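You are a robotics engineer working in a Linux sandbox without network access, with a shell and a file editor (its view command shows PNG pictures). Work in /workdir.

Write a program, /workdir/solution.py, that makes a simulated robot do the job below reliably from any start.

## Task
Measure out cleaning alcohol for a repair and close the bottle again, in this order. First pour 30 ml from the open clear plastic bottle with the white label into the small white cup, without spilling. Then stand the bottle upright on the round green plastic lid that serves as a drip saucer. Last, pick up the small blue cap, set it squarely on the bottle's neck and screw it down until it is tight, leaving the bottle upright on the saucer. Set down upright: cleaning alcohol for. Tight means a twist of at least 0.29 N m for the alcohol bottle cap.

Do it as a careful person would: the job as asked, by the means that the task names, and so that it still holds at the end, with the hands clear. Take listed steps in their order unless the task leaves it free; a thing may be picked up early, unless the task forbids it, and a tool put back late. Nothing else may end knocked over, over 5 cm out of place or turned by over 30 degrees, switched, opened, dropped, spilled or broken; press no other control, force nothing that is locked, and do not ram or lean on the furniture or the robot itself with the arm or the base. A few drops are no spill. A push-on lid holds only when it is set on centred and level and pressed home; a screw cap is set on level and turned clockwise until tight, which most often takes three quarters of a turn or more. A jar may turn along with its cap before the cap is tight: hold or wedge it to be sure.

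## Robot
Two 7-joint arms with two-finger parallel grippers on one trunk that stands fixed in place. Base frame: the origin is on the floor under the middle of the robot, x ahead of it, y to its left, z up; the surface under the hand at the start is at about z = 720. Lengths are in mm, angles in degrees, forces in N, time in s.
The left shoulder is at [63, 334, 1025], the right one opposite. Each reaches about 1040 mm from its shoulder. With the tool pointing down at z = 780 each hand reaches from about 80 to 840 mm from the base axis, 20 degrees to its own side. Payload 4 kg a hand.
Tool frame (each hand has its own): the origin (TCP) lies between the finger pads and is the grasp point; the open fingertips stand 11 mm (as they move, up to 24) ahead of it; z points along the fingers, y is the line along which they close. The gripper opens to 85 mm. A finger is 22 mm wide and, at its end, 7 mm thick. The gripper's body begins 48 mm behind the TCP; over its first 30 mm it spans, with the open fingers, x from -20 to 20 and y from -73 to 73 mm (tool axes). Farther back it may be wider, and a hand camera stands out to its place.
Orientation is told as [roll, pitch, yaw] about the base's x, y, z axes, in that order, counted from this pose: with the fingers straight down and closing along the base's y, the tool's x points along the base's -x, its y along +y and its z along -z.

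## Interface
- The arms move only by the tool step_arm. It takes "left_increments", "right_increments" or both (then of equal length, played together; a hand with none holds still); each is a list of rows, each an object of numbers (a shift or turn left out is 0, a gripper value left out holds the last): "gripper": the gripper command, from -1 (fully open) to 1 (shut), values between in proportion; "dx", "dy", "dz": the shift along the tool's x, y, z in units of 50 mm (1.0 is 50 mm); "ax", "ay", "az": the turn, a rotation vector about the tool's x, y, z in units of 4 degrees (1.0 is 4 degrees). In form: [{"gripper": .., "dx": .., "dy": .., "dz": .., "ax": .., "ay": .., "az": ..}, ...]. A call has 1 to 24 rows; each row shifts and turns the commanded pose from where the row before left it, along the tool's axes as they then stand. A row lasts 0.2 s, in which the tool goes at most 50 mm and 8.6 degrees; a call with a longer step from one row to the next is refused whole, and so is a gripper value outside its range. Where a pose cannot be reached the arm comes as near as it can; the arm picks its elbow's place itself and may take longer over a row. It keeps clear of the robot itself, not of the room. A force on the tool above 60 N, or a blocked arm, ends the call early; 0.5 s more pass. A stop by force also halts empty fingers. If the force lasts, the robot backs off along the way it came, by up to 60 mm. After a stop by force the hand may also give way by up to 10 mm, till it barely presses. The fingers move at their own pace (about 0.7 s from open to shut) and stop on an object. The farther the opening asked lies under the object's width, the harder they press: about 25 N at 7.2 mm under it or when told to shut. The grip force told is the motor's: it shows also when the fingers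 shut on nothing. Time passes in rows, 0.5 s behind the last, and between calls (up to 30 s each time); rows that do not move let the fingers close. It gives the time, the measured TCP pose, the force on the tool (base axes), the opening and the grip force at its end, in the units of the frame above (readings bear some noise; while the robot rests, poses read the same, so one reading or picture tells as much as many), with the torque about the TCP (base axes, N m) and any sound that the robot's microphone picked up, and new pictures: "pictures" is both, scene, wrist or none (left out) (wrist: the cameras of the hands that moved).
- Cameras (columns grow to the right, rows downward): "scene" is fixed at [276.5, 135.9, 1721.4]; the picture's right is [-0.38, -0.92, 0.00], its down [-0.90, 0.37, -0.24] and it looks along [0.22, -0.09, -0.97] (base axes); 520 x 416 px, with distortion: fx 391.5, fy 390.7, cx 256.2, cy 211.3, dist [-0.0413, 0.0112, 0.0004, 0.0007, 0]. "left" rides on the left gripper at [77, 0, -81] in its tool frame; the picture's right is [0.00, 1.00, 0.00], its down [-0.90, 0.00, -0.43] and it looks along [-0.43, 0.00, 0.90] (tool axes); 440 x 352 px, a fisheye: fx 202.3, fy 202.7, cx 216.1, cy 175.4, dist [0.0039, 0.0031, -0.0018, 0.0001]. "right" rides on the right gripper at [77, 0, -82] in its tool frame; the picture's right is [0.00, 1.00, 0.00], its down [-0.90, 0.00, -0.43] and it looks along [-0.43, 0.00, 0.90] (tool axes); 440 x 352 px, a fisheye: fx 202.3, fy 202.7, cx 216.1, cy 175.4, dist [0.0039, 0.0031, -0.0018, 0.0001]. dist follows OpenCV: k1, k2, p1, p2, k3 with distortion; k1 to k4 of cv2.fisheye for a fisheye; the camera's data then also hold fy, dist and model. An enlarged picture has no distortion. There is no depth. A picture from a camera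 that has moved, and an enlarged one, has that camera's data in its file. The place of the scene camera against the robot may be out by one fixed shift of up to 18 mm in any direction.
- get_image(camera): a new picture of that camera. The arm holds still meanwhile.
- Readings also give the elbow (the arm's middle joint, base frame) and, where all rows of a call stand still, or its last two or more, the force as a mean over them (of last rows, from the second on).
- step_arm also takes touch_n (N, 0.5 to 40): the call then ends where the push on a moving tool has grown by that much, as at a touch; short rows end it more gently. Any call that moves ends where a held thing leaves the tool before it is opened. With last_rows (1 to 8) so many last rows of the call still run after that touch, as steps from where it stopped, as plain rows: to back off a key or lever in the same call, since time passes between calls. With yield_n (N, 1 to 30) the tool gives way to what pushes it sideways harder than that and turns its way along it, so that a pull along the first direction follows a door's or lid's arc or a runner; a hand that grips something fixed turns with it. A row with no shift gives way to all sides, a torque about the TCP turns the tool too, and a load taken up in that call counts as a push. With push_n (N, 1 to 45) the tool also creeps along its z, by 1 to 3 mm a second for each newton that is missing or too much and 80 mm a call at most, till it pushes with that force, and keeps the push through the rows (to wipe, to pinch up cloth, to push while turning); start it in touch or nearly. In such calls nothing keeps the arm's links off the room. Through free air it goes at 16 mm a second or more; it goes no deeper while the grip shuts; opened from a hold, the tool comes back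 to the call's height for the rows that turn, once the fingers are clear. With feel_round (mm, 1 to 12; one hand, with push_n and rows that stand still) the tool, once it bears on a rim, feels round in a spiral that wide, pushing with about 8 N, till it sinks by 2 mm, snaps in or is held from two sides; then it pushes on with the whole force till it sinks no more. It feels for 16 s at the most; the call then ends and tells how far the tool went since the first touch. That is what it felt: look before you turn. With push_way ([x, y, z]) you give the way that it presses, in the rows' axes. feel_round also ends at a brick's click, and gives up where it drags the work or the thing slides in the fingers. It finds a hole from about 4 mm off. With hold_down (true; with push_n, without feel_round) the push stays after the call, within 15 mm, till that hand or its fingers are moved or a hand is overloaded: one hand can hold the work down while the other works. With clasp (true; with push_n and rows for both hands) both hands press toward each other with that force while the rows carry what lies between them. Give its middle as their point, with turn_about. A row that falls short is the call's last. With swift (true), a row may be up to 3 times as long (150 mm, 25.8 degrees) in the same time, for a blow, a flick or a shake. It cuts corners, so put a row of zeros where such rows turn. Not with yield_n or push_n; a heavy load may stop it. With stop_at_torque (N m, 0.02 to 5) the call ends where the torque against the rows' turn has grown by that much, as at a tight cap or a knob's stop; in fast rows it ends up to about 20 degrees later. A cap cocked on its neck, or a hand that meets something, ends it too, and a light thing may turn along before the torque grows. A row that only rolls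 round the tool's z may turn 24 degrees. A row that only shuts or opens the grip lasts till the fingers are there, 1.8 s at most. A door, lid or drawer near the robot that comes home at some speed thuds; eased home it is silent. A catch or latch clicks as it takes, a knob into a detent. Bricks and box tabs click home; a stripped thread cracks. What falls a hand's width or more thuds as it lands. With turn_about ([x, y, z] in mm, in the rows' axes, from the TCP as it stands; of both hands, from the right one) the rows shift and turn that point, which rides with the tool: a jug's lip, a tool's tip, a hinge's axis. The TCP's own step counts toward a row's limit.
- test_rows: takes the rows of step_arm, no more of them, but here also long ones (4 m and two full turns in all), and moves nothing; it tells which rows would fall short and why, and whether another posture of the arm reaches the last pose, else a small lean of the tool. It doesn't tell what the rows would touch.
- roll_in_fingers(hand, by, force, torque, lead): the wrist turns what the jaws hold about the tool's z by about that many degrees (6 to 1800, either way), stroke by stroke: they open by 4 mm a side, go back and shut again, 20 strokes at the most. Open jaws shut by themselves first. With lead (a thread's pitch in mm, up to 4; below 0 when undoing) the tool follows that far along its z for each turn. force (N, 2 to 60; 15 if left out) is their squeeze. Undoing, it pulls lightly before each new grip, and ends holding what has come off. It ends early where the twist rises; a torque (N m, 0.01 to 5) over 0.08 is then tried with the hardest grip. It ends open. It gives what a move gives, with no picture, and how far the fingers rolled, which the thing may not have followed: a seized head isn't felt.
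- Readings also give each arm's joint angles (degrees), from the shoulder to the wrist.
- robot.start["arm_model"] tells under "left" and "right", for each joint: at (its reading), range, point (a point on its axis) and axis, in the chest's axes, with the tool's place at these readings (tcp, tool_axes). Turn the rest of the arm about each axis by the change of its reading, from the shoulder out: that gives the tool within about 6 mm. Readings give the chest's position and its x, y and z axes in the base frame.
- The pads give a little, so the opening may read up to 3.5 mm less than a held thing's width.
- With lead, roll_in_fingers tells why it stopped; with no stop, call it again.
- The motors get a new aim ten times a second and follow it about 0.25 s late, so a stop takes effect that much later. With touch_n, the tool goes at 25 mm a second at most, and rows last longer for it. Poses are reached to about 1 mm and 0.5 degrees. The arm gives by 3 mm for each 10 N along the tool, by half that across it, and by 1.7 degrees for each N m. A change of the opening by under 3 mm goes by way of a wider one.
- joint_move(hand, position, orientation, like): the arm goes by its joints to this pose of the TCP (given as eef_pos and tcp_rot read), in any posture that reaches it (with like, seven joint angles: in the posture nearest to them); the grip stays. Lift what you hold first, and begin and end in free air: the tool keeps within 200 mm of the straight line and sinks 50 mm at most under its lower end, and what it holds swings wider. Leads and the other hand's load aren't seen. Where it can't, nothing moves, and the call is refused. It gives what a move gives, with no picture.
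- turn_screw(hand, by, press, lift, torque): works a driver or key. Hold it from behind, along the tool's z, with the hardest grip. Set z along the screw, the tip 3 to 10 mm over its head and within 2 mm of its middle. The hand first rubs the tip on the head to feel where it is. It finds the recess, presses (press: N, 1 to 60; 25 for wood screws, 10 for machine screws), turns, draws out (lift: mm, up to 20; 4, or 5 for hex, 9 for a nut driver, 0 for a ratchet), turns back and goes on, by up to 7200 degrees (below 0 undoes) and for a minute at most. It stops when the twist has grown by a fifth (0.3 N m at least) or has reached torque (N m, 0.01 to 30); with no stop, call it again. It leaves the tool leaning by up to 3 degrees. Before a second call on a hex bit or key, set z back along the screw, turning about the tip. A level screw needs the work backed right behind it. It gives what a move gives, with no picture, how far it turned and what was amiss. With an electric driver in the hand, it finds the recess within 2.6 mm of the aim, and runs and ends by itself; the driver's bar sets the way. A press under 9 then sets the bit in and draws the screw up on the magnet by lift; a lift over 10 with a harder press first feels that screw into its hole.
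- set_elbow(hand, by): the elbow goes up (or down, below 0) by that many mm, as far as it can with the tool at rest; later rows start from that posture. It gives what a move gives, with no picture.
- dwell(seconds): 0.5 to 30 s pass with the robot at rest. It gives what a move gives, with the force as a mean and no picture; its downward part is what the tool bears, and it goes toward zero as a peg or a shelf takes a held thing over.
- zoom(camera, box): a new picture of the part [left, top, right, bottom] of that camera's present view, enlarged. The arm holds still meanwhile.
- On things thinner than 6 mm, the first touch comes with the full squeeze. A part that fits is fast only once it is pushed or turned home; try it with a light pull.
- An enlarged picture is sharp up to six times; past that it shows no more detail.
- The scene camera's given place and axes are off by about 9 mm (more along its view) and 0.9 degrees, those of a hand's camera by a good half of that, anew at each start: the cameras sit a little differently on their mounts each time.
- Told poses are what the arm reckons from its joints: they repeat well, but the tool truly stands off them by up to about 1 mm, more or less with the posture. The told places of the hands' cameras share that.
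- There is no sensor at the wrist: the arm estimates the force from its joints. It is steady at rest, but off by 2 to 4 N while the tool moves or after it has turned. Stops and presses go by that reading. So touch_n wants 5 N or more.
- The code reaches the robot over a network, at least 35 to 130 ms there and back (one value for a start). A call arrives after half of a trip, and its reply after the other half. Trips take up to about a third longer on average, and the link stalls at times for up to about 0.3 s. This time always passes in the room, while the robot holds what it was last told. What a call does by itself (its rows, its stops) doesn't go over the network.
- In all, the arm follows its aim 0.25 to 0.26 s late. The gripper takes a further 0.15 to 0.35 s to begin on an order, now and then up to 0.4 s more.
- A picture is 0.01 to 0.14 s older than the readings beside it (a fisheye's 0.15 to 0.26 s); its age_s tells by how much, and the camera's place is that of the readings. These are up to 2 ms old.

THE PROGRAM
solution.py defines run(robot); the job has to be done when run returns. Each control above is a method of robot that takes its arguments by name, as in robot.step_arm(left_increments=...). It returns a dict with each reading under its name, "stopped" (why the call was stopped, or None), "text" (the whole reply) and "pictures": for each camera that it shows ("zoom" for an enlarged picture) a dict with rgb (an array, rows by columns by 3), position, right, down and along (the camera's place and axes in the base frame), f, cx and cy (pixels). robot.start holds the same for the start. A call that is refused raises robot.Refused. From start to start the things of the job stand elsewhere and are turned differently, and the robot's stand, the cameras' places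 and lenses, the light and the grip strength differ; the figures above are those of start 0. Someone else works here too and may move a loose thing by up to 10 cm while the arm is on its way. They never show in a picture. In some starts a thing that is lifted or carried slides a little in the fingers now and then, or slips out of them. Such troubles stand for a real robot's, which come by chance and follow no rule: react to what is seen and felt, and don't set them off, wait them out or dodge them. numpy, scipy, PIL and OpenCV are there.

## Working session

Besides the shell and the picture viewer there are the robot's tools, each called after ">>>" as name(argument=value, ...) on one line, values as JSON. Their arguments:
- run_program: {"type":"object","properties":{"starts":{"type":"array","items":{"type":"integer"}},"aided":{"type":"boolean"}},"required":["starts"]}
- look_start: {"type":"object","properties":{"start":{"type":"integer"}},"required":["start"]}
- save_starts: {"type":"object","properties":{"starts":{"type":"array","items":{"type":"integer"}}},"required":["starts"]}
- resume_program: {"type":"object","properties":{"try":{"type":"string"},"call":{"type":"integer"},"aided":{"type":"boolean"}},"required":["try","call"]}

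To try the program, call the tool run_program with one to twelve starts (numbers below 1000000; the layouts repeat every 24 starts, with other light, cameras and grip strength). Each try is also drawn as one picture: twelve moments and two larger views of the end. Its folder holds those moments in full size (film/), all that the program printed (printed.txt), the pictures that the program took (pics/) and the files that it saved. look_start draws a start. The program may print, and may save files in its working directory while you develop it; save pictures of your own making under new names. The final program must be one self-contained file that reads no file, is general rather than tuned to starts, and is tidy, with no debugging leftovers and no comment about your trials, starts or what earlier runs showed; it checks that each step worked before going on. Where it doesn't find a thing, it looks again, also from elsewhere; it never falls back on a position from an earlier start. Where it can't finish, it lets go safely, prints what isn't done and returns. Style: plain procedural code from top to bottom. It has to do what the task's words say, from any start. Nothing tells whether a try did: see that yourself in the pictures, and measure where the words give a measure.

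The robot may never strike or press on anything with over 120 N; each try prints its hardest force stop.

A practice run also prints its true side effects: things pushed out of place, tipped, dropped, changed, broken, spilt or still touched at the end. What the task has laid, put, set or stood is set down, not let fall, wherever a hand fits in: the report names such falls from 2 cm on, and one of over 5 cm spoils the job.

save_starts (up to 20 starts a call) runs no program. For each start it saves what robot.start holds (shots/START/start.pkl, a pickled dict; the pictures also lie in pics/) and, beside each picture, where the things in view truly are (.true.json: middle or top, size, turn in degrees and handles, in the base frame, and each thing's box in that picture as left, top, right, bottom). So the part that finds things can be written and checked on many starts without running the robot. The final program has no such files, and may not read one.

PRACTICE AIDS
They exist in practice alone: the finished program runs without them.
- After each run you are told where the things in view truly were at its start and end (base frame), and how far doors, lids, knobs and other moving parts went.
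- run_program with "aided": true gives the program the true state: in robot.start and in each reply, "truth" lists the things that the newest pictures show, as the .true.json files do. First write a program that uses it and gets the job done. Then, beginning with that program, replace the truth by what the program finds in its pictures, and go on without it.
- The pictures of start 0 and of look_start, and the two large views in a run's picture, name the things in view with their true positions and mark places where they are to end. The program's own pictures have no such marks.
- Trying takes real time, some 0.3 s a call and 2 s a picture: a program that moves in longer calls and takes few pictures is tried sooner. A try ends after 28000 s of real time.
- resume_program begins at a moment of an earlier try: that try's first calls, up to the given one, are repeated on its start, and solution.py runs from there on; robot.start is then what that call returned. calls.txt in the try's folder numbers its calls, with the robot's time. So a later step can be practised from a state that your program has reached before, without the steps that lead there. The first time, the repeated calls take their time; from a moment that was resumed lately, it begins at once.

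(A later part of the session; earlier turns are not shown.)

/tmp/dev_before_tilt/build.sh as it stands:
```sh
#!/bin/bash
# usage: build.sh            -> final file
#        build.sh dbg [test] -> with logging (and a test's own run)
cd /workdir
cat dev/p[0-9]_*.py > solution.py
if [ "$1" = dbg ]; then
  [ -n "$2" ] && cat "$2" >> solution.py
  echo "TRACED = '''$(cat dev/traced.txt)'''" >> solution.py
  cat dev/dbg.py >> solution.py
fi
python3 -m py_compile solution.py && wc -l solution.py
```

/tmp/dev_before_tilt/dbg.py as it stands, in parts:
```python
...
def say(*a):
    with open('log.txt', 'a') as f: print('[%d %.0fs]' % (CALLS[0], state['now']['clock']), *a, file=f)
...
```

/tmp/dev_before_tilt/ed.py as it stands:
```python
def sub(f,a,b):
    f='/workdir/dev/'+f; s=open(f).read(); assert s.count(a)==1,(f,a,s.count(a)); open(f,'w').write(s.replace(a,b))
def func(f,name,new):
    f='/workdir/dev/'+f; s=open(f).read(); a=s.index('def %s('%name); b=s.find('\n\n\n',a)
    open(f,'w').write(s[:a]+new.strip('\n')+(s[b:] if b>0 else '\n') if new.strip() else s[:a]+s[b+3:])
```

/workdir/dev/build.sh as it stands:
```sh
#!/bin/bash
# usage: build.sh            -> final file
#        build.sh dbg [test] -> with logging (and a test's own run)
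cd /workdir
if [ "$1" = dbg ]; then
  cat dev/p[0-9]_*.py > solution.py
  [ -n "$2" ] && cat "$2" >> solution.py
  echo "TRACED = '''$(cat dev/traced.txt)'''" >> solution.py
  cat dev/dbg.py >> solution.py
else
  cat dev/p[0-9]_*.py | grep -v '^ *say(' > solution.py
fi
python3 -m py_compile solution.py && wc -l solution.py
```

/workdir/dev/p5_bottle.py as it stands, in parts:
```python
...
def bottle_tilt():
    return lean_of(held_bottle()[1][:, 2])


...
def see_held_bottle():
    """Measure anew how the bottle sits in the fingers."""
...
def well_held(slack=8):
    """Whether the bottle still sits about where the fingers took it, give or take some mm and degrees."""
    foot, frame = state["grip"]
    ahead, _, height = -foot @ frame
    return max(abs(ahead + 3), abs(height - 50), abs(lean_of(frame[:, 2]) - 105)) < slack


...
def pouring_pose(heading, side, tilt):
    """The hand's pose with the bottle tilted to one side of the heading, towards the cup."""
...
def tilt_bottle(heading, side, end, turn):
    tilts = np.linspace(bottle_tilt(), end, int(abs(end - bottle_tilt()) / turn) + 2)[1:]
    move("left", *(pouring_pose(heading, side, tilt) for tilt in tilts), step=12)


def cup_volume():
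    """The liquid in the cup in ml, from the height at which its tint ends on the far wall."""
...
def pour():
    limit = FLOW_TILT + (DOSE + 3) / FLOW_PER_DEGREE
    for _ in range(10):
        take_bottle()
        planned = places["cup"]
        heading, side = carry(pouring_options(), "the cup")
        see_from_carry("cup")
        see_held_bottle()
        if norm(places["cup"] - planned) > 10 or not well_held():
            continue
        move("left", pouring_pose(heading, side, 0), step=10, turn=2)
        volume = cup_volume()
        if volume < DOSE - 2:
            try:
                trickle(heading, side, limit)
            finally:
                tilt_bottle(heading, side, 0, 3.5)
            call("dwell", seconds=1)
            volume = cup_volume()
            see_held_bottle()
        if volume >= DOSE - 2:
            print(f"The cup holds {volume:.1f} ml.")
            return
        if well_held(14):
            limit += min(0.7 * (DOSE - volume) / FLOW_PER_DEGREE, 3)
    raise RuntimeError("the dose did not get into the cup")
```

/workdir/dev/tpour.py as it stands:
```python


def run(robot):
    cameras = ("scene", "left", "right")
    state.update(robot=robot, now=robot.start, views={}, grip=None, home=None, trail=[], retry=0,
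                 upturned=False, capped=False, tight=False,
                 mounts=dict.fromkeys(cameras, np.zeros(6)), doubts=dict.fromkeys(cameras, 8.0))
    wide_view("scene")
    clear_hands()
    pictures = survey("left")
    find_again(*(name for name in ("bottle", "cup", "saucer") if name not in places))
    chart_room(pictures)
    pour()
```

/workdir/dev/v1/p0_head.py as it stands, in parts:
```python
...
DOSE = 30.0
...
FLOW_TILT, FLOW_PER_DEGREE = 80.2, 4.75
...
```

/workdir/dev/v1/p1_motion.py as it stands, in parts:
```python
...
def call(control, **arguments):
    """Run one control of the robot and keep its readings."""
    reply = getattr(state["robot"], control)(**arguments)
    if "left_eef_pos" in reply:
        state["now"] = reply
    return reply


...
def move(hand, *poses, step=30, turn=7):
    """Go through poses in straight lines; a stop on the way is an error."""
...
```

>>> run_program(starts=[51,55,58,2,1,48], aided=true)

```text
start 51: the program ran to its end; ended at 350 s after 189 calls; force stops 0; side effects: alcohol is still touched; picture: runs/049_start51/film.png
truly, at the start (base frame, mm): cleaning alcohol bottle middle [405.0, -212.0, 777.0], turned -64.0 degrees; parts washing cup middle [552.0, 176.0, 745.0], turned -50.0 degrees; green plastic lid middle [602.0, 36.0, 724.0], turned -139.0 degrees; blackened fuse middle [455.0, -350.0, 723.0], turned 100.0 degrees; alcohol bottle cap middle [455.0, -200.0, 721.0], turned 90.0 degrees; dusting brush middle [498.0, -465.0, 724.0], turned 10.0 degrees; grey 9 V battery middle [528.0, -550.0, 728.0], turned -180.0 degrees; sorting tray middle [380.0, -590.0, 731.0], turned 90.0 degrees; blue 9 V battery middle [528.0, -590.0, 728.0], turned -180.0 degrees
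truly, at the end (base frame, mm): cleaning alcohol bottle middle [631.0, 253.0, 797.0], turned -6.0 degrees; parts washing cup middle [553.0, 175.0, 745.0], turned -51.0 degrees; green plastic lid middle [602.0, 36.0, 724.0], turned -139.0 degrees; dusting brush middle [498.0, -465.0, 724.0], turned 10.0 degrees; grey 9 V battery middle [528.0, -550.0, 728.0], turned -180.0 degrees; spares drawer middle [406.0, 170.0, 556.0], slid to 0.0 (shut 0.0, open 280.0); blue 9 V battery middle [528.0, -590.0, 728.0], turned -180.0 degrees; sorting tray middle [380.0, -590.0, 731.0], turned 90.0 degrees; alcohol bottle cap middle [455.0, -200.0, 721.0], turned 90.0 degrees
truly, parts that move: spares drawer slides from 0 (shut) to 280 (open) mm: 0 at the start, 0 to 0 on the way, 0 at the end
The cup holds 28.5 ml.

start 55: the program ran to its end; ended at 288 s after 145 calls; force stops 0; side effects: alcohol is still touched; picture: runs/049_start55/film.png
truly, at the start (base frame, mm): cleaning alcohol bottle middle [342.0, -88.0, 777.0], turned 106.0 degrees; parts washing cup middle [462.0, 93.0, 745.0], turned -110.0 degrees; green plastic lid middle [668.0, -93.0, 724.0], turned 161.0 degrees; blackened fuse middle [362.0, -300.0, 723.0], turned 100.0 degrees; dusting brush middle [498.0, -415.0, 724.0], turned 10.0 degrees; glass fuse middle [312.0, -300.0, 723.0], turned 100.0 degrees; alcohol bottle cap middle [362.0, -150.0, 721.0], turned 90.0 degrees; grey 9 V battery middle [528.0, -500.0, 728.0], turned -180.0 degrees; blue 9 V battery middle [528.0, -540.0, 728.0], turned -180.0 degrees; sorting tray middle [380.0, -540.0, 731.0], turned 90.0 degrees
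truly, at the end (base frame, mm): cleaning alcohol bottle middle [370.0, 153.0, 795.0], turned 120.0 degrees; parts washing cup middle [462.0, 93.0, 745.0], turned -110.0 degrees; green plastic lid middle [668.0, -93.0, 724.0], turned 161.0 degrees; spares drawer middle [406.0, 220.0, 556.0], slid to 0.0 (shut 0.0, open 280.0); dusting brush middle [498.0, -415.0, 724.0], turned 10.0 degrees; grey 9 V battery middle [528.0, -500.0, 728.0], turned -180.0 degrees; alcohol bottle cap middle [362.0, -150.0, 721.0], turned 90.0 degrees; blue 9 V battery middle [528.0, -540.0, 728.0], turned -180.0 degrees; sorting tray middle [380.0, -540.0, 731.0], turned 90.0 degrees; blackened fuse middle [362.0, -300.0, 723.0], turned 100.0 degrees; glass fuse middle [312.0, -300.0, 723.0], turned 100.0 degrees
truly, parts that move: spares drawer slides from 0 (shut) to 280 (open) mm: 0 at the start, 0 to 0 on the way, 0 at the end; tool drawer slides from 0 (shut) to 280 (open) mm: 0 at the start, 0 to 0 on the way, 0 at the end
The cup holds 31.3 ml.

start 58: the program ran to its end; ended at 292 s after 163 calls; force stops 0; side effects: alcohol is still touched; picture: runs/049_start58/film.png
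truly, at the start (base frame, mm): cleaning alcohol bottle middle [448.0, 0.0, 777.0], turned -8.0 degrees; parts washing cup middle [588.0, 377.0, 745.0], turned 9.0 degrees; green plastic lid middle [845.0, 36.0, 724.0], turned -13.0 degrees; alcohol bottle cap middle [634.0, -100.0, 721.0], turned 90.0 degrees; blackened fuse middle [634.0, -250.0, 723.0], turned 100.0 degrees; dusting brush middle [498.0, -365.0, 724.0], turned 10.0 degrees
truly, at the end (base frame, mm): cleaning alcohol bottle middle [647.0, 284.0, 796.0], turned 39.0 degrees; parts washing cup middle [588.0, 377.0, 745.0], turned 9.0 degrees; green plastic lid middle [845.0, 36.0, 724.0], turned -13.0 degrees; grey 9 V battery middle [528.0, -450.0, 728.0], turned -180.0 degrees; blue 9 V battery middle [528.0, -490.0, 728.0], turned -180.0 degrees; dusting brush middle [498.0, -365.0, 724.0], turned 10.0 degrees; sorting tray middle [380.0, -490.0, 731.0], turned 90.0 degrees; spares drawer middle [406.0, 270.0, 556.0], slid to 0.0 (shut 0.0, open 280.0); blackened fuse middle [634.0, -250.0, 723.0], turned 100.0 degrees; alcohol bottle cap middle [634.0, -100.0, 721.0], turned 90.0 degrees
truly, parts that move: spares drawer slides from 0 (shut) to 280 (open) mm: 0 at the start, 0 to 0 on the way, 0 at the end; tool drawer slides from 0 (shut) to 280 (open) mm: 0 at the start, 0 to 0 on the way, 0 at the end
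The cup holds 32.2 ml.

start 2: the program ran to its end; ended at 217 s after 102 calls; force stops 0; side effects: alcohol is still touched; picture: runs/049_start2/film.png
truly, at the start (base frame, mm): cleaning alcohol bottle middle [488.0, 195.0, 777.0], turned 130.0 degrees; parts washing cup middle [649.0, 183.0, 745.0], turned 58.0 degrees; green plastic lid middle [926.0, 74.0, 724.0], turned 48.0 degrees; glass fuse middle [550.0, -193.0, 723.0], turned 100.0 degrees; alcohol bottle cap middle [600.0, -43.0, 721.0], turned 90.0 degrees; blackened fuse middle [600.0, -193.0, 723.0], turned 100.0 degrees; dusting brush middle [598.0, -365.0, 724.0], turned 10.0 degrees
truly, at the end (base frame, mm): cleaning alcohol bottle middle [698.0, 282.0, 796.0], turned 148.0 degrees; parts washing cup middle [649.0, 183.0, 745.0], turned 58.0 degrees; green plastic lid middle [926.0, 74.0, 724.0], turned 48.0 degrees; spares drawer middle [506.0, 270.0, 556.0], slid to 0.0 (shut 0.0, open 280.0); sorting tray middle [480.0, -490.0, 731.0], turned 90.0 degrees; grey 9 V battery middle [628.0, -450.0, 728.0], turned -180.0 degrees; dusting brush middle [598.0, -365.0, 724.0], turned 10.0 degrees; blue 9 V battery middle [628.0, -490.0, 728.0], turned -180.0 degrees; alcohol bottle cap middle [600.0, -43.0, 721.0], turned 90.0 degrees; glass fuse middle [550.0, -193.0, 723.0], turned 100.0 degrees; blackened fuse middle [600.0, -193.0, 723.0], turned 100.0 degrees
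truly, parts that move: spares drawer slides from 0 (shut) to 280 (open) mm: 0 at the start, 0 to 0 on the way, 0 at the end
The cup holds 30.8 ml.

start 1: the program ran to its end; ended at 262 s after 118 calls; force stops 0; side effects: alcohol is still touched; picture: runs/049_start1/film.png
truly, at the start (base frame, mm): cleaning alcohol bottle middle [549.0, -128.0, 777.0], turned 138.0 degrees; parts washing cup middle [787.0, 231.0, 745.0], turned -5.0 degrees; green plastic lid middle [772.0, 88.0, 724.0], turned -125.0 degrees; glass fuse middle [601.0, -300.0, 723.0], turned 100.0 degrees; alcohol bottle cap middle [651.0, -150.0, 721.0], turned 90.0 degrees
truly, at the end (base frame, mm): cleaning alcohol bottle middle [681.0, 195.0, 792.0], turned -167.0 degrees; parts washing cup middle [787.0, 231.0, 745.0], turned -5.0 degrees; green plastic lid middle [772.0, 88.0, 724.0], turned -125.0 degrees; dusting brush middle [548.0, -415.0, 724.0], turned 10.0 degrees; sorting tray middle [430.0, -540.0, 731.0], turned 90.0 degrees; grey 9 V battery middle [578.0, -500.0, 728.0], turned -180.0 degrees; blue 9 V battery middle [578.0, -540.0, 728.0], turned -180.0 degrees; alcohol bottle cap middle [651.0, -150.0, 721.0], turned 90.0 degrees; glass fuse middle [601.0, -300.0, 723.0], turned 100.0 degrees; blackened fuse middle [651.0, -300.0, 723.0], turned 100.0 degrees
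truly, parts that move: spares drawer slides from 0 (shut) to 280 (open) mm: 0 at the start, 0 to 0 on the way, 0 at the end; tool drawer slides from 0 (shut) to 280 (open) mm: 0 at the start, 0 to 0 on the way, 0 at the end
The cup holds 29.9 ml.

start 48: the program ran to its end; ended at 244 s after 109 calls; force stops 0; side effects: alcohol is still touched; picture: runs/049_start48/film.png
truly, at the start (base frame, mm): cleaning alcohol bottle middle [400.0, 193.0, 777.0], turned 6.0 degrees; parts washing cup middle [651.0, 241.0, 745.0], turned -153.0 degrees; green plastic lid middle [748.0, 26.0, 724.0], turned 176.0 degrees; alcohol bottle cap middle [550.0, -105.0, 721.0], turned 90.0 degrees; glass fuse middle [500.0, -255.0, 723.0], turned 100.0 degrees; blackened fuse middle [550.0, -255.0, 723.0], turned 100.0 degrees
truly, at the end (base frame, mm): cleaning alcohol bottle middle [663.0, 350.0, 795.0], turned 65.0 degrees; parts washing cup middle [651.0, 241.0, 745.0], turned -153.0 degrees; green plastic lid middle [748.0, 26.0, 724.0], turned 176.0 degrees; dusting brush middle [548.0, -415.0, 724.0], turned 10.0 degrees; sorting tray middle [430.0, -540.0, 731.0], turned 90.0 degrees; grey 9 V battery middle [578.0, -500.0, 728.0], turned -180.0 degrees; blue 9 V battery middle [578.0, -540.0, 728.0], turned -180.0 degrees; spares drawer middle [456.0, 220.0, 556.0], slid to 0.0 (shut 0.0, open 280.0); glass fuse middle [500.0, -255.0, 723.0], turned 100.0 degrees; blackened fuse middle [550.0, -255.0, 723.0], turned 100.0 degrees
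truly, parts that move: spares drawer slides from 0 (shut) to 280 (open) mm: 0 at the start, 0 to 0 on the way, 0 at the end
The cup holds 31.8 ml.
```

```bash
cd /workdir; for d in runs/049*; do echo $d; grep -h "] step \|>> trickle\|aside\|>> carry" $d/log.txt | cut -d']' -f2 | cut -c1-50 | tr '\n' '|'; echo; done
```

```text
runs/049_start1
 >> carry the cup| >> trickle -37.75658000114035 80 87.1473684210526| step 3.75 tilt 83.20 volume 12.6| step 2.11 tilt 85.25 volume 27.1| step 0.21 tilt 85.61 volume 27.6| step 0.15 tilt 85.74 volume 27.6| step 0.15 tilt 85.74 volume 27.1| step 0.21 tilt 86.03 volume 29.9|
runs/049_start2
 >> carry the cup| >> trickle -58.99535755273404 -80 87.147368421052| step 3.75 tilt 83.03 volume 19.0| step 1.26 tilt 84.29 volume 22.1| step 0.86 tilt 85.37 volume 23.0| step 0.74 tilt 86.03 volume 32.2|
runs/049_start48
 >> carry the cup| >> trickle -38.531854583784884 -80 87.14736842105| step 3.75 tilt 83.00 volume 19.0| step 1.26 tilt 84.31 volume 20.3| step 1.09 tilt 85.23 volume 23.0| step 0.74 tilt 86.02 volume 28.5| step 0.15 tilt 86.23 volume 32.7|
runs/049_start51
 >> carry the cup| >> trickle -77.36341815044358 80 87.1473684210526| >> put_bottle_aside| >> carry the cup| >> trickle -77.37635238491046 -80 87.147368421052| step 3.75 tilt 82.88 volume 13.4| step 2.00 tilt 84.92 volume 22.1| step 0.86 tilt 85.66 volume 28.0| step 0.15 tilt 85.87 volume 28.0| step 0.15 tilt 85.87 volume 28.0| step 0.15 tilt 86.27 volume 28.0| step 0.15 tilt 86.58 volume 29.0|
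runs/049_start55
 >> carry the cup| >> trickle -90.59011523923685 80 87.1473684210526| step 3.75 tilt 82.71 volume 12.6| step 2.11 tilt 84.84 volume 19.5| step 1.21 tilt 86.07 volume 26.2| step 0.33 tilt 86.41 volume 28.0| step 0.15 tilt 86.41 volume 30.3|
runs/049_start58
 >> carry the cup| >> put_bottle_aside| >> carry the cup| >> trickle 64.94569368303247 80 87.14736842105263| step 3.75 tilt 82.77 volume 8.8| step 2.60 tilt 85.06 volume 24.8| step 0.51 tilt 85.58 volume 25.3| step 0.45 tilt 86.11 volume 25.3| step 0.45 tilt 86.52 volume 32.2|
```

```bash
cd /workdir; grep -B2 -A22 -m1 ">> trickle" runs/049_start51/log.txt | cut -c1-180; cat > dev/tdash.py <<'E'


def trickle(heading, side, limit):
    tilt_bottle(heading, side, 72, 5)
    see_held_bottle()
    if not well_held(14): return
    tilt_bottle(heading, side, 78, 1.5)
    def dash(peak, hold):
        up = np.linspace(78, peak, 8)
        move("left", *(pouring_pose(heading, side, t) for t in [*up[1:], *[peak] * hold, *up[-2::-2]]), step=12)
    dash(85.6, 25)
    out = []
    for _ in range(4):
        call("dwell", seconds=4); out.append(round(cup_volume(), 1))
    print(side, 'main', *out)
    volume, extra = out[-1], 0.0
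    for _ in range(12):
        dash(FLOW_TILT + volume / FLOW_PER_DEGREE + extra, 3)
        call("dwell", seconds=4)
        before, volume = volume, cup_volume()
        print('e%.1f %+.1f' % (extra, volume - before), end=' | ')
        if volume - before < 0.8: extra += 0.3
    call("dwell", seconds=15)
    print('%.1f then %.1f' % (volume, cup_volume()))
E
cat dev/tpour.py >> dev/tdash.py; dev/build.sh dbg dev/tdash.py
```

```text
[80 106s]   fit cup 0.73 [551.7 176.3 719.7] d=224 from guess [-0.5  0.2] ERR [-0.3  0.3 -0.3]
[80 106s] << cup_volume 0.0
[80 106s] >> trickle -77.36341815044358 80 87.14736842105263
[82 110s] >> cup_volume
[83 110s]   fit cup 0.72 [551.8 175.8 720.5] d=129 from guess [-0.4 -0.3] ERR [-0.2 -0.2  0.5]
[83 110s] << cup_volume 0.0
[86 113s]   held 0.14 slid [ 0.7 -0.3  0.5] swung [ 0.1 -0.8  1.2] tcp in thing [-2.6  0.5 54.7]
[86 113s]   held 0.57 slid [ 2.6 -0.5 -8.7] swung [ 0.3 -6.2 -0.9] tcp in thing [ 1.7  0.7 64.1]
[89 121s] >> cup_volume
[90 121s]   fit cup 0.72 [553.3 174.9 719.2] d=229 from guess [ 1.1 -1.1] ERR [ 0.3 -0.1 -0.8]
[90 121s] << cup_volume 0.0
[91 121s]   held 0.67 slid [-0.1 -0.2 -1.2] swung [0.1 0.1 0. ] tcp in thing [ 1.7  0.4 65.3]
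[91 121s] >> take_bottle
[91 121s] >> put_bottle_aside
[91 121s] >> set_bottle_down [448.6 213.  720. ]
[92 121s]   held 0.67 slid [ 0.1 -0.3  0. ] swung [ 0.1 -0.   0. ] tcp in thing [ 1.7  0.4 65.2]
[96 126s] stopped: step_arm stopped in row 12 (left hand): the force on the tool changed by as much as was asked; the commanded pose now l
[97 126s]   held 0.68 slid [-0.4 -0.5 -0. ] swung [ 0.1  0.1 -0. ] tcp in thing [ 2.   0.6 65.3]
[101 132s] >> come_near left bottle 3
[101 132s] >> set_out left bottle
[109 138s]   fit bottle 0.70 [448.5 213.  719.4] d=285 from guess [ 0.1 -0.4] ERR [ 0.5 -1.  -0.6]
[111 140s]   fit bottle 0.69 [448.3 213.  719.4] d=285 from guess [-0.2  0. ] ERR [ 0.3 -1.  -0.6]
[114 142s]   fit bottle 0.69 [448.3 213.6 719.9] d=191 from guess [0.  0.6] ERR [ 0.3 -0.4 -0.1]
[116 144s]   fit bottle 0.69 [448.3 213.4 720.1] d=192 from guess [-0.1 -0.2] ERR [ 0.3 -0.6  0.1]
[119 145s]   fit bottle 0.61 [448.1 214.4 719.5] d=154 from guess [-0.2  1. ] ERR [ 0.1  0.4 -0.5]
1666 solution.py
```

>>> run_program(starts=[48,55,2,1], aided=true)

```text
start 48: the program ran to its end; ended at 267 s after 141 calls; force stops 0; side effects: alcohol is still touched; picture: runs/050_start48/film.png
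truly, at the start (base frame, mm): cleaning alcohol bottle middle [400.0, 193.0, 777.0], turned 6.0 degrees; parts washing cup middle [651.0, 241.0, 745.0], turned -153.0 degrees; green plastic lid middle [748.0, 26.0, 724.0], turned 176.0 degrees; alcohol bottle cap middle [550.0, -105.0, 721.0], turned 90.0 degrees; glass fuse middle [500.0, -255.0, 723.0], turned 100.0 degrees; blackened fuse middle [550.0, -255.0, 723.0], turned 100.0 degrees
truly, at the end (base frame, mm): cleaning alcohol bottle middle [660.0, 352.0, 793.0], turned 64.0 degrees; parts washing cup middle [651.0, 241.0, 745.0], turned -153.0 degrees; green plastic lid middle [748.0, 26.0, 724.0], turned 176.0 degrees; dusting brush middle [548.0, -415.0, 724.0], turned 10.0 degrees; sorting tray middle [430.0, -540.0, 731.0], turned 90.0 degrees; grey 9 V battery middle [578.0, -500.0, 728.0], turned -180.0 degrees; blue 9 V battery middle [578.0, -540.0, 728.0], turned -180.0 degrees; spares drawer middle [456.0, 220.0, 556.0], slid to 0.0 (shut 0.0, open 280.0); glass fuse middle [500.0, -255.0, 723.0], turned 100.0 degrees; blackened fuse middle [550.0, -255.0, 723.0], turned 100.0 degrees
truly, parts that move: spares drawer slides from 0 (shut) to 280 (open) mm: 0 at the start, 0 to 0 on the way, 0 at the end
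-80 main 23.9 23.9 23.9 23.9
e0.0 +0.0 | e0.3 +0.5 | e0.6 +0.0 | e0.9 +1.8 | e0.9 +1.4 | e0.9 +0.9 | e0.9 +0.0 | e1.2 +0.5 | e1.5 +0.5 | e1.8 +0.9 | e1.8 +1.9 | e1.8 +0.9 | 33.2 then 33.6
The cup holds 32.7 ml.

start 55: the program ran to its end; ended at 310 s after 181 calls; force stops 0; side effects: alcohol is still touched; picture: runs/050_start55/film.png
truly, at the start (base frame, mm): cleaning alcohol bottle middle [342.0, -88.0, 777.0], turned 106.0 degrees; parts washing cup middle [462.0, 93.0, 745.0], turned -110.0 degrees; green plastic lid middle [668.0, -93.0, 724.0], turned 161.0 degrees; blackened fuse middle [362.0, -300.0, 723.0], turned 100.0 degrees; dusting brush middle [498.0, -415.0, 724.0], turned 10.0 degrees; glass fuse middle [312.0, -300.0, 723.0], turned 100.0 degrees; alcohol bottle cap middle [362.0, -150.0, 721.0], turned 90.0 degrees; grey 9 V battery middle [528.0, -500.0, 728.0], turned -180.0 degrees; blue 9 V battery middle [528.0, -540.0, 728.0], turned -180.0 degrees; sorting tray middle [380.0, -540.0, 731.0], turned 90.0 degrees
truly, at the end (base frame, mm): cleaning alcohol bottle middle [370.0, 161.0, 791.0], turned 116.0 degrees; parts washing cup middle [462.0, 93.0, 745.0], turned -110.0 degrees; green plastic lid middle [668.0, -93.0, 724.0], turned 161.0 degrees; spares drawer middle [406.0, 220.0, 556.0], slid to 0.0 (shut 0.0, open 280.0); dusting brush middle [498.0, -415.0, 724.0], turned 10.0 degrees; grey 9 V battery middle [528.0, -500.0, 728.0], turned -180.0 degrees; alcohol bottle cap middle [362.0, -150.0, 721.0], turned 90.0 degrees; blue 9 V battery middle [528.0, -540.0, 728.0], turned -180.0 degrees; sorting tray middle [380.0, -540.0, 731.0], turned 90.0 degrees; blackened fuse middle [362.0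, -300.0, 723.0], turned 100.0 degrees; glass fuse middle [312.0, -300.0, 723.0], turned 100.0 degrees
truly, parts that move: spares drawer slides from 0 (shut) to 280 (open) mm: 0 at the start, 0 to 0 on the way, 0 at the end; tool drawer slides from 0 (shut) to 280 (open) mm: 0 at the start, 0 to 0 on the way, 0 at the end
80 main 23.5 23.5 23.0 23.5
e0.0 -0.0 | e0.3 +0.5 | e0.6 +0.0 | e0.9 +0.9 | e0.9 +0.9 | e0.9 +1.8 | e0.9 +0.9 | e0.9 +1.4 | e0.9 +1.4 | e0.9 +1.4 | e0.9 +1.4 | e0.9 +1.4 | 35.6 then 35.1
The cup holds 36.0 ml.

start 2: the program ran to its end; ended at 298 s after 186 calls; force stops 0; side effects: alcohol is still touched; picture: runs/050_start2/film.png
truly, at the start (base frame, mm): cleaning alcohol bottle middle [488.0, 195.0, 777.0], turned 130.0 degrees; parts washing cup middle [649.0, 183.0, 745.0], turned 58.0 degrees; green plastic lid middle [926.0, 74.0, 724.0], turned 48.0 degrees; glass fuse middle [550.0, -193.0, 723.0], turned 100.0 degrees; alcohol bottle cap middle [600.0, -43.0, 721.0], turned 90.0 degrees; blackened fuse middle [600.0, -193.0, 723.0], turned 100.0 degrees; dusting brush middle [598.0, -365.0, 724.0], turned 10.0 degrees
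truly, at the end (base frame, mm): cleaning alcohol bottle middle [695.0, 287.0, 792.0], turned 147.0 degrees; parts washing cup middle [649.0, 183.0, 745.0], turned 58.0 degrees; green plastic lid middle [926.0, 74.0, 724.0], turned 48.0 degrees; spares drawer middle [506.0, 270.0, 556.0], slid to 0.0 (shut 0.0, open 280.0); sorting tray middle [480.0, -490.0, 731.0], turned 90.0 degrees; grey 9 V battery middle [628.0, -450.0, 728.0], turned -180.0 degrees; dusting brush middle [598.0, -365.0, 724.0], turned 10.0 degrees; blue 9 V battery middle [628.0, -490.0, 728.0], turned -180.0 degrees; alcohol bottle cap middle [600.0, -43.0, 721.0], turned 90.0 degrees; glass fuse middle [550.0, -193.0, 723.0], turned 100.0 degrees; blackened fuse middle [600.0, -193.0, 723.0], turned 100.0 degrees
truly, parts that move: spares drawer slides from 0 (shut) to 280 (open) mm: 0 at the start, 0 to 0 on the way, 0 at the end
-80 main 24.4 24.4 23.9 24.4
e0.0 -0.5 | e0.3 +0.5 | e0.6 +0.5 | e0.9 +0.5 | e1.2 +1.8 | e1.2 +0.9 | e1.2 +1.4 | e1.2 +2.3 | e1.2 +0.9 | e1.2 +1.9 | e1.2 +1.0 | e1.2 +0.5 | 36.0 then 36.0
The cup holds 34.6 ml.

start 1: the program ran to its end; ended at 264 s after 153 calls; force stops 0; side effects: alcohol is still touched; picture: runs/050_start1/film.png
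truly, at the start (base frame, mm): cleaning alcohol bottle middle [549.0, -128.0, 777.0], turned 138.0 degrees; parts washing cup middle [787.0, 231.0, 745.0], turned -5.0 degrees; green plastic lid middle [772.0, 88.0, 724.0], turned -125.0 degrees; glass fuse middle [601.0, -300.0, 723.0], turned 100.0 degrees; alcohol bottle cap middle [651.0, -150.0, 721.0], turned 90.0 degrees
truly, at the end (base frame, mm): cleaning alcohol bottle middle [682.0, 195.0, 796.0], turned -167.0 degrees; parts washing cup middle [787.0, 231.0, 745.0], turned -5.0 degrees; green plastic lid middle [772.0, 88.0, 724.0], turned -125.0 degrees; dusting brush middle [548.0, -415.0, 724.0], turned 10.0 degrees; sorting tray middle [430.0, -540.0, 731.0], turned 90.0 degrees; grey 9 V battery middle [578.0, -500.0, 728.0], turned -180.0 degrees; blue 9 V battery middle [578.0, -540.0, 728.0], turned -180.0 degrees; alcohol bottle cap middle [651.0, -150.0, 721.0], turned 90.0 degrees; glass fuse middle [601.0, -300.0, 723.0], turned 100.0 degrees; blackened fuse middle [651.0, -300.0, 723.0], turned 100.0 degrees
truly, parts that move: spares drawer slides from 0 (shut) to 280 (open) mm: 0 at the start, 0 to 0 on the way, 0 at the end; tool drawer slides from 0 (shut) to 280 (open) mm: 0 at the start, 0 to 0 on the way, 0 at the end
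80 main 25.3 25.3 25.3 25.3
e0.0 -0.0 | e0.3 +0.0 | e0.6 +0.5 | e0.9 +0.9 | e0.9 +0.5 | e1.2 +1.4 | e1.2 +1.4 | e1.2 +1.4 | e1.2 +1.4 | e1.2 +1.4 | e1.2 +1.4 | e1.2 +1.0 | 36.5 then 36.5
The cup holds 36.5 ml.
```

```bash
cd /workdir; python3 - <<'E'
exec(open('dev/ed.py').read())
f='p5_bottle.py'
func(f,'trickle','''
def dash(heading, side, peak, rows):
    """Tip the bottle on to a peak, hold it for some rows, tip it back and let the liquid come to rest."""
    tilts = np.r_[np.linspace(bottle_tilt(), peak, 8), [peak] * rows, np.linspace(peak, FLOW_TILT - 2.2, 8)]
    move("left", *(pouring_pose(heading, side, tilt) for tilt in tilts[1:]), step=12)
    call("dwell", seconds=6)


def measure_out(heading, side, limit):
    """Pour in dashes, each about half of what the cup still lacks, without tilting beyond a limit."""
    tilt_bottle(heading, side, 72, 5)
    volume = cup_volume()
    enough = max(DOSE - 0.6, volume + 0.8)
    peak = FLOW_TILT + (volume + 1.5) / FLOW_PER_DEGREE
    while volume < enough:
        wanted = max((DOSE - volume) / 2, 1)
        peak += wanted / FLOW_PER_DEGREE
        see_held_bottle()
        if peak > limit or not well_held(14):
            return
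        dash(heading, side, peak, int(wanted) + 1)
        volume = cup_volume()
        say("step %.1f peak %.2f volume %.1f" % (wanted, peak, volume))
''')
sub(f,'(DOSE + 3) / FLOW_PER_DEGREE','(DOSE + 12) / FLOW_PER_DEGREE')
sub(f,'trickle(heading, side, limit)','measure_out(heading, side, limit)')
sub(f,'limit += min(0.7 * (DOSE - volume) / FLOW_PER_DEGREE, 3)','limit += 2')
E
echo measure_out >> dev/traced.txt; grep -A28 "^def pour()" dev/p5_bottle.py; dev/build.sh dbg
```

```text
def pour():
    limit = FLOW_TILT + (DOSE + 12) / FLOW_PER_DEGREE
    for _ in range(10):
        take_bottle()
        planned = places["cup"]
        heading, side = carry(pouring_options(), "the cup")
        see_from_carry("cup")
        see_held_bottle()
        if norm(places["cup"] - planned) > 10 or not well_held():
            continue
        move("left", pouring_pose(heading, side, 0), step=10, turn=2)
        volume = cup_volume()
        if volume < DOSE - 2:
            try:
                measure_out(heading, side, limit)
            finally:
                tilt_bottle(heading, side, 0, 3.5)
            call("dwell", seconds=1)
            volume = cup_volume()
            see_held_bottle()
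        if volume >= DOSE - 2:
            print(f"The cup holds {volume:.1f} ml.")
            return
        if well_held(14):
            limit += 2
    raise RuntimeError("the dose did not get into the cup")


1636 solution.py
```

>>> run_program(starts=[51,55,58,2,1,48,60,61,62,63], aided=true)

```text
start 51: the program ran to its end; ended at 497 s after 359 calls; force stops 0; side effects: none; picture: runs/051_start51/film.png
truly, at the start (base frame, mm): cleaning alcohol bottle middle [405.0, -212.0, 777.0], turned -64.0 degrees; parts washing cup middle [552.0, 176.0, 745.0], turned -50.0 degrees; green plastic lid middle [602.0, 36.0, 724.0], turned -139.0 degrees; blackened fuse middle [455.0, -350.0, 723.0], turned 100.0 degrees; alcohol bottle cap middle [455.0, -200.0, 721.0], turned 90.0 degrees; dusting brush middle [498.0, -465.0, 724.0], turned 10.0 degrees; grey 9 V battery middle [528.0, -550.0, 728.0], turned -180.0 degrees; sorting tray middle [380.0, -590.0, 731.0], turned 90.0 degrees; blue 9 V battery middle [528.0, -590.0, 728.0], turned -180.0 degrees
truly, at the end (base frame, mm): cleaning alcohol bottle middle [600.0, 41.0, 780.0], turned 110.0 degrees; parts washing cup middle [552.0, 176.0, 745.0], turned -50.0 degrees; green plastic lid middle [601.0, 36.0, 724.0], turned -140.0 degrees; dusting brush middle [498.0, -465.0, 724.0], turned 10.0 degrees; grey 9 V battery middle [528.0, -550.0, 728.0], turned -180.0 degrees; blue 9 V battery middle [528.0, -590.0, 728.0], turned -180.0 degrees; sorting tray middle [380.0, -590.0, 731.0], turned 90.0 degrees
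truly, parts that move: spares drawer slides from 0 (shut) to 280 (open) mm: 0 at the start, 0 to 0 on the way, 0 at the end
The cup holds 29.0 ml.
The cap sits squarely and took a twist of 0.42 N m.
The job is done.

start 55: the program ran to its end; ended at 423 s after 293 calls; force stops 0; side effects: none; picture: runs/051_start55/film.png
truly, at the start (base frame, mm): cleaning alcohol bottle middle [342.0, -88.0, 777.0], turned 106.0 degrees; parts washing cup middle [462.0, 93.0, 745.0], turned -110.0 degrees; green plastic lid middle [668.0, -93.0, 724.0], turned 161.0 degrees; blackened fuse middle [362.0, -300.0, 723.0], turned 100.0 degrees; dusting brush middle [498.0, -415.0, 724.0], turned 10.0 degrees; glass fuse middle [312.0, -300.0, 723.0], turned 100.0 degrees; alcohol bottle cap middle [362.0, -150.0, 721.0], turned 90.0 degrees; grey 9 V battery middle [528.0, -500.0, 728.0], turned -180.0 degrees; blue 9 V battery middle [528.0, -540.0, 728.0], turned -180.0 degrees; sorting tray middle [380.0, -540.0, 731.0], turned 90.0 degrees
truly, at the end (base frame, mm): cleaning alcohol bottle middle [666.0, -86.0, 780.0], turned 141.0 degrees; parts washing cup middle [462.0, 93.0, 745.0], turned -110.0 degrees; green plastic lid middle [668.0, -93.0, 724.0], turned 161.0 degrees; dusting brush middle [498.0, -415.0, 724.0], turned 10.0 degrees; grey 9 V battery middle [528.0, -500.0, 728.0], turned -180.0 degrees; blue 9 V battery middle [528.0, -540.0, 728.0], turned -180.0 degrees; sorting tray middle [380.0, -540.0, 731.0], turned 90.0 degrees; blackened fuse middle [362.0, -300.0, 723.0], turned 100.0 degrees; glass fuse middle [312.0, -300.0, 723.0], turned 100.0 degrees; alcohol bottle cap middle [666.0, -86.0, 840.0], turned 113.0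 degrees
truly, parts that move: spares drawer slides from 0 (shut) to 280 (open) mm: 0 at the start, 0 to 0 on the way, 0 at the end; tool drawer slides from 0 (shut) to 280 (open) mm: 0 at the start, 0 to 0 on the way, 0 at the end
The cup holds 30.3 ml.
The cap sits squarely and took a twist of 0.42 N m.
The job is done.

start 58: the program ran to its end; ended at 513 s after 367 calls; force stops 0; side effects: none; picture: runs/051_start58/film.png
truly, at the start (base frame, mm): cleaning alcohol bottle middle [448.0, 0.0, 777.0], turned -8.0 degrees; parts washing cup middle [588.0, 377.0, 745.0], turned 9.0 degrees; green plastic lid middle [845.0, 36.0, 724.0], turned -13.0 degrees; alcohol bottle cap middle [634.0, -100.0, 721.0], turned 90.0 degrees; blackened fuse middle [634.0, -250.0, 723.0], turned 100.0 degrees; dusting brush middle [498.0, -365.0, 724.0], turned 10.0 degrees
truly, at the end (base frame, mm): cleaning alcohol bottle middle [836.0, 42.0, 780.0], turned 7.0 degrees; parts washing cup middle [588.0, 377.0, 745.0], turned 9.0 degrees; green plastic lid middle [839.0, 33.0, 724.0], turned -27.0 degrees; grey 9 V battery middle [528.0, -450.0, 728.0], turned -180.0 degrees; blue 9 V battery middle [528.0, -490.0, 728.0], turned -180.0 degrees; dusting brush middle [498.0, -365.0, 724.0], turned 10.0 degrees; sorting tray middle [380.0, -490.0, 731.0], turned 90.0 degrees; blackened fuse middle [634.0, -250.0, 723.0], turned 100.0 degrees
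truly, parts that move: spares drawer slides from 0 (shut) to 280 (open) mm: 0 at the start, 0 to 0 on the way, 0 at the end; tool drawer slides from 0 (shut) to 280 (open) mm: 0 at the start, 0 to 0 on the way, 0 at the end
The cup holds 29.4 ml.
The cap sits squarely and took a twist of 0.42 N m.
The job is done.

start 2: the program ran to its end; ended at 547 s after 361 calls; force stops 0; side effects: none; picture: runs/051_start2/film.png
truly, at the start (base frame, mm): cleaning alcohol bottle middle [488.0, 195.0, 777.0], turned 130.0 degrees; parts washing cup middle [649.0, 183.0, 745.0], turned 58.0 degrees; green plastic lid middle [926.0, 74.0, 724.0], turned 48.0 degrees; glass fuse middle [550.0, -193.0, 723.0], turned 100.0 degrees; alcohol bottle cap middle [600.0, -43.0, 721.0], turned 90.0 degrees; blackened fuse middle [600.0, -193.0, 723.0], turned 100.0 degrees; dusting brush middle [598.0, -365.0, 724.0], turned 10.0 degrees
truly, at the end (base frame, mm): cleaning alcohol bottle middle [922.0, 75.0, 780.0], turned 142.0 degrees; parts washing cup middle [649.0, 183.0, 745.0], turned 58.0 degrees; green plastic lid middle [922.0, 68.0, 724.0], turned 44.0 degrees; sorting tray middle [480.0, -490.0, 731.0], turned 90.0 degrees; grey 9 V battery middle [628.0, -450.0, 728.0], turned -180.0 degrees; dusting brush middle [598.0, -365.0, 724.0], turned 10.0 degrees; blue 9 V battery middle [628.0, -490.0, 728.0], turned -180.0 degrees; glass fuse middle [550.0, -193.0, 723.0], turned 100.0 degrees; blackened fuse middle [600.0, -193.0, 723.0], turned 100.0 degrees
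truly, parts that move: spares drawer slides from 0 (shut) to 280 (open) mm: 0 at the start, 0 to 0 on the way, 0 at the end; tool drawer slides from 0 (shut) to 280 (open) mm: 0 at the start, 0 to 0 on the way, 0 at the end
The cup holds 28.5 ml.
The cap sits squarely and took a twist of 0.42 N m.
The job is done.

start 1: the program ran to its end; ended at 517 s after 359 calls; force stops 0; side effects: none; picture: runs/051_start1/film.png
truly, at the start (base frame, mm): cleaning alcohol bottle middle [549.0, -128.0, 777.0], turned 138.0 degrees; parts washing cup middle [787.0, 231.0, 745.0], turned -5.0 degrees; green plastic lid middle [772.0, 88.0, 724.0], turned -125.0 degrees; glass fuse middle [601.0, -300.0, 723.0], turned 100.0 degrees; alcohol bottle cap middle [651.0, -150.0, 721.0], turned 90.0 degrees
truly, at the end (base frame, mm): cleaning alcohol bottle middle [767.0, 94.0, 780.0], turned 150.0 degrees; parts washing cup middle [787.0, 231.0, 745.0], turned -5.0 degrees; green plastic lid middle [769.0, 86.0, 724.0], turned -125.0 degrees; dusting brush middle [548.0, -415.0, 724.0], turned 10.0 degrees; sorting tray middle [430.0, -540.0, 731.0], turned 90.0 degrees; grey 9 V battery middle [578.0, -500.0, 728.0], turned -180.0 degrees; blue 9 V battery middle [578.0, -540.0, 728.0], turned -180.0 degrees; glass fuse middle [601.0, -300.0, 723.0], turned 100.0 degrees; blackened fuse middle [651.0, -300.0, 723.0], turned 100.0 degrees
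truly, parts that move: spares drawer slides from 0 (shut) to 280 (open) mm: 0 at the start, 0 to 0 on the way, 0 at the end
The cup holds 30.8 ml.
The cap sits squarely and took a twist of 0.42 N m.
The job is done.

start 48: the program ran to its end; ended at 583 s after 408 calls; force stops 0; side effects: none; picture: runs/051_start48/film.png
truly, at the start (base frame, mm): cleaning alcohol bottle middle [400.0, 193.0, 777.0], turned 6.0 degrees; parts washing cup middle [651.0, 241.0, 745.0], turned -153.0 degrees; green plastic lid middle [748.0, 26.0, 724.0], turned 176.0 degrees; alcohol bottle cap middle [550.0, -105.0, 721.0], turned 90.0 degrees; glass fuse middle [500.0, -255.0, 723.0], turned 100.0 degrees; blackened fuse middle [550.0, -255.0, 723.0], turned 100.0 degrees
truly, at the end (base frame, mm): cleaning alcohol bottle middle [742.0, 31.0, 780.0], turned 23.0 degrees; parts washing cup middle [651.0, 241.0, 745.0], turned -153.0 degrees; green plastic lid middle [745.0, 25.0, 724.0], turned -179.0 degrees; dusting brush middle [548.0, -415.0, 724.0], turned 10.0 degrees; sorting tray middle [430.0, -540.0, 731.0], turned 90.0 degrees; grey 9 V battery middle [578.0, -500.0, 728.0], turned -180.0 degrees; blue 9 V battery middle [578.0, -540.0, 728.0], turned -180.0 degrees; glass fuse middle [500.0, -255.0, 723.0], turned 100.0 degrees; blackened fuse middle [550.0, -255.0, 723.0], turned 100.0 degrees
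truly, parts that move: spares drawer slides from 0 (shut) to 280 (open) mm: 0 at the start, 0 to 0 on the way, 0 at the end; tool drawer slides from 0 (shut) to 280 (open) mm: 0 at the start, 0 to 0 on the way, 0 at the end
The cup holds 29.9 ml.
The cap sits squarely and took a twist of 0.42 N m.
The job is done.

start 60: the program ran to its end; ended at 516 s after 387 calls; force stops 0; side effects: none; picture: runs/051_start60/film.png
truly, at the start (base frame, mm): cleaning alcohol bottle middle [338.0, -62.0, 777.0], turned 142.0 degrees; parts washing cup middle [576.0, 118.0, 745.0], turned 110.0 degrees; green plastic lid middle [827.0, 5.0, 724.0], turned 99.0 degrees; blackened fuse middle [500.0, -258.0, 723.0], turned 100.0 degrees; glass fuse middle [450.0, -258.0, 723.0], turned 100.0 degrees; alcohol bottle cap middle [500.0, -108.0, 721.0], turned 90.0 degrees; dusting brush middle [498.0, -415.0, 724.0], turned 10.0 degrees; grey 9 V battery middle [528.0, -500.0, 728.0], turned -180.0 degrees; blue 9 V battery middle [528.0, -540.0, 728.0], turned -180.0 degrees
truly, at the end (base frame, mm): cleaning alcohol bottle middle [824.0, 7.0, 780.0], turned -136.0 degrees; parts washing cup middle [576.0, 118.0, 745.0], turned 110.0 degrees; green plastic lid middle [825.0, 0.0, 724.0], turned 111.0 degrees; dusting brush middle [498.0, -415.0, 724.0], turned 10.0 degrees; grey 9 V battery middle [528.0, -500.0, 728.0], turned -180.0 degrees; blue 9 V battery middle [528.0, -540.0, 728.0], turned -180.0 degrees; sorting tray middle [380.0, -540.0, 731.0], turned 90.0 degrees; blackened fuse middle [500.0, -258.0, 723.0], turned 100.0 degrees
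truly, parts that move: spares drawer slides from 0 (shut) to 280 (open) mm: 0 at the start, 0 to 0 on the way, 0 at the end; tool drawer slides from 0 (shut) to 280 (open) mm: 0 at the start, 0 to 0 on the way, 0 at the end
The cup holds 29.9 ml.
The cap sits squarely and took a twist of 0.42 N m.
The job is done.

start 61: the program ran to its end; ended at 547 s after 405 calls; force stops 0; side effects: none; picture: runs/051_start61/film.png
truly, at the start (base frame, mm): cleaning alcohol bottle middle [367.0, -28.0, 777.0], turned 106.0 degrees; parts washing cup middle [319.0, 97.0, 745.0], turned -105.0 degrees; green plastic lid middle [575.0, 55.0, 724.0], turned -5.0 degrees; blackened fuse middle [390.0, -300.0, 723.0], turned 100.0 degrees; alcohol bottle cap middle [390.0, -150.0, 721.0], turned 90.0 degrees; glass fuse middle [340.0, -300.0, 723.0], turned 100.0 degrees; dusting brush middle [498.0, -415.0, 724.0], turned 10.0 degrees; grey 9 V battery middle [528.0, -500.0, 728.0], turned -180.0 degrees; blue 9 V battery middle [528.0, -540.0, 728.0], turned -180.0 degrees
truly, at the end (base frame, mm): cleaning alcohol bottle middle [572.0, 63.0, 780.0], turned 143.0 degrees; parts washing cup middle [319.0, 97.0, 745.0], turned -105.0 degrees; green plastic lid middle [575.0, 54.0, 724.0], turned -5.0 degrees; dusting brush middle [498.0, -415.0, 724.0], turned 10.0 degrees; grey 9 V battery middle [528.0, -500.0, 728.0], turned -180.0 degrees; blue 9 V battery middle [528.0, -540.0, 728.0], turned -180.0 degrees; sorting tray middle [380.0, -540.0, 731.0], turned 90.0 degrees; blackened fuse middle [390.0, -300.0, 723.0], turned 100.0 degrees; glass fuse middle [340.0, -300.0, 723.0], turned 100.0 degrees; alcohol bottle cap middle [572.0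, 63.0, 840.0], turned -146.0 degrees
truly, parts that move: spares drawer slides from 0 (shut) to 280 (open) mm: 0 at the start, 0 to 0 on the way, 0 at the end; tool drawer slides from 0 (shut) to 280 (open) mm: 0 at the start, 0 to 0 on the way, 0 at the end
The cup holds 29.0 ml.
Trouble: stopped in row 5 (right hand): the held thing left the tool; the commanded pose is now the measured one
The cap sits squarely and took a twist of 0.42 N m.
The job is done.

start 62: the program ran to its end; ended at 412 s after 288 calls; force stops 0; side effects: none; picture: runs/051_start62/film.png
truly, at the start (base frame, mm): cleaning alcohol bottle middle [633.0, 124.0, 777.0], turned 179.0 degrees; parts washing cup middle [311.0, 220.0, 745.0], turned -8.0 degrees; green plastic lid middle [560.0, -45.0, 724.0], turned -88.0 degrees; alcohol bottle cap middle [500.0, -134.0, 721.0], turned 90.0 degrees; glass fuse middle [450.0, -284.0, 723.0], turned 100.0 degrees; blackened fuse middle [500.0, -284.0, 723.0], turned 100.0 degrees
truly, at the end (base frame, mm): cleaning alcohol bottle middle [556.0, -39.0, 780.0], turned 65.0 degrees; parts washing cup middle [311.0, 220.0, 745.0], turned -8.0 degrees; green plastic lid middle [560.0, -46.0, 724.0], turned -89.0 degrees; dusting brush middle [498.0, -465.0, 724.0], turned 10.0 degrees; grey 9 V battery middle [528.0, -550.0, 728.0], turned -180.0 degrees; blackened fuse middle [500.0, -284.0, 723.0], turned 100.0 degrees; blue 9 V battery middle [528.0, -590.0, 728.0], turned -180.0 degrees; sorting tray middle [380.0, -590.0, 731.0], turned 90.0 degrees; alcohol bottle cap middle [556.0, -39.0, 840.0], turned -169.0 degrees
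The cup holds 29.9 ml.
The cap sits squarely and took a twist of 0.42 N m.
The job is done.

start 63: the program ran to its end; ended at 448 s after 313 calls; force stops 0; side effects: none; picture: runs/051_start63/film.png
truly, at the start (base frame, mm): cleaning alcohol bottle middle [468.0, 111.0, 777.0], turned 113.0 degrees; parts washing cup middle [361.0, 377.0, 745.0], turned -171.0 degrees; green plastic lid middle [602.0, -175.0, 724.0], turned 72.0 degrees; alcohol bottle cap middle [428.0, -100.0, 721.0], turned 90.0 degrees; blackened fuse middle [428.0, -250.0, 723.0], turned 100.0 degrees; dusting brush middle [548.0, -365.0, 724.0], turned 10.0 degrees
truly, at the end (base frame, mm): cleaning alcohol bottle middle [600.0, -168.0, 780.0], turned 168.0 degrees; parts washing cup middle [361.0, 377.0, 745.0], turned -171.0 degrees; green plastic lid middle [602.0, -175.0, 724.0], turned 72.0 degrees; sorting tray middle [430.0, -490.0, 731.0], turned 90.0 degrees; grey 9 V battery middle [578.0, -450.0, 728.0], turned -180.0 degrees; dusting brush middle [548.0, -365.0, 724.0], turned 10.0 degrees; blue 9 V battery middle [578.0, -490.0, 728.0], turned -180.0 degrees; alcohol bottle cap middle [600.0, -168.0, 840.0], turned -149.0 degrees; blackened fuse middle [428.0, -250.0, 723.0], turned 100.0 degrees; glass fuse middle [378.0, -250.0, 723.0], turned 100.0 degrees
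truly, parts that move: spares drawer slides from 0 (shut) to 280 (open) mm: 0 at the start, 0 to 0 on the way, 0 at the end
The cup holds 29.0 ml.
The cap sits squarely and took a twist of 0.42 N m.
The job is done.
```

```bash
cd /workdir; for d in runs/051*; do echo $d; grep -h "] step \|>> measure_out\|>> put_bottle_aside\|>> carry" $d/log.txt | cut -d']' -f2 | sed 's/step.*peak//; s/volume//' | cut -c1-22 | tr '\n' '|'; echo; done
```

```text
runs/051_start1
 >> carry the cup| >> measure_out 7.3729|  83.67  16.0|  85.15  20.3|  86.17  24.4|  86.76  27.1|  87.06  29.0|  87.27  30.8| >> carry the saucer|
runs/051_start2
 >> carry the cup| >> measure_out -59.15|  83.67  14.3|  85.33  20.3|  86.35  23.9|  86.99  27.1|  87.29  29.9| >> carry the saucer|
runs/051_start48
 >> carry the cup| >> put_bottle_aside| >> carry the cup| >> measure_out -53.55|  83.67  13.0|  85.46  19.9|  86.53  25.7|  86.98  28.0|  87.19  29.0|  87.40  30.3| >> carry the saucer|
runs/051_start51
 >> carry the cup| >> put_bottle_aside| >> carry the cup| >> measure_out -77.36|  83.67  14.7|  85.28  20.3|  86.30  24.4|  86.89  27.6|  87.15  29.4| >> carry the saucer|
runs/051_start55
 >> carry the cup| >> measure_out -90.51|  83.67  13.4|  85.42  21.2|  86.34  25.3|  86.84  28.0|  87.05  29.4| >> carry the saucer|
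runs/051_start58
 >> carry the cup| >> measure_out -54.02|  83.67  12.1|  85.55  19.5|  86.66  24.8|  87.21  28.0|  87.42  29.4| >> carry the saucer|
runs/051_start60
 >> carry the cup| >> measure_out -82.14|  83.67  16.8|  85.06  20.8|  86.03  24.8|  86.57  27.1|  86.88  29.4| >> carry the saucer|
runs/051_start61
 >> carry the cup| >> measure_out -117.0|  83.67  12.6|  85.51  19.9|  86.57  24.4|  87.16  27.6|  87.42  29.4| >> carry the saucer|
runs/051_start62
 >> carry the cup| >> measure_out -113.2|  83.67  13.0|  85.46  20.3|  86.48  24.4|  87.07  28.0|  87.28  29.4| >> carry the saucer|
runs/051_start63
 >> carry the cup| >> measure_out 99.639|  83.71  15.1|  85.28  21.7|  86.16  24.8|  86.70  28.0|  86.91  29.4| >> carry the saucer|
```

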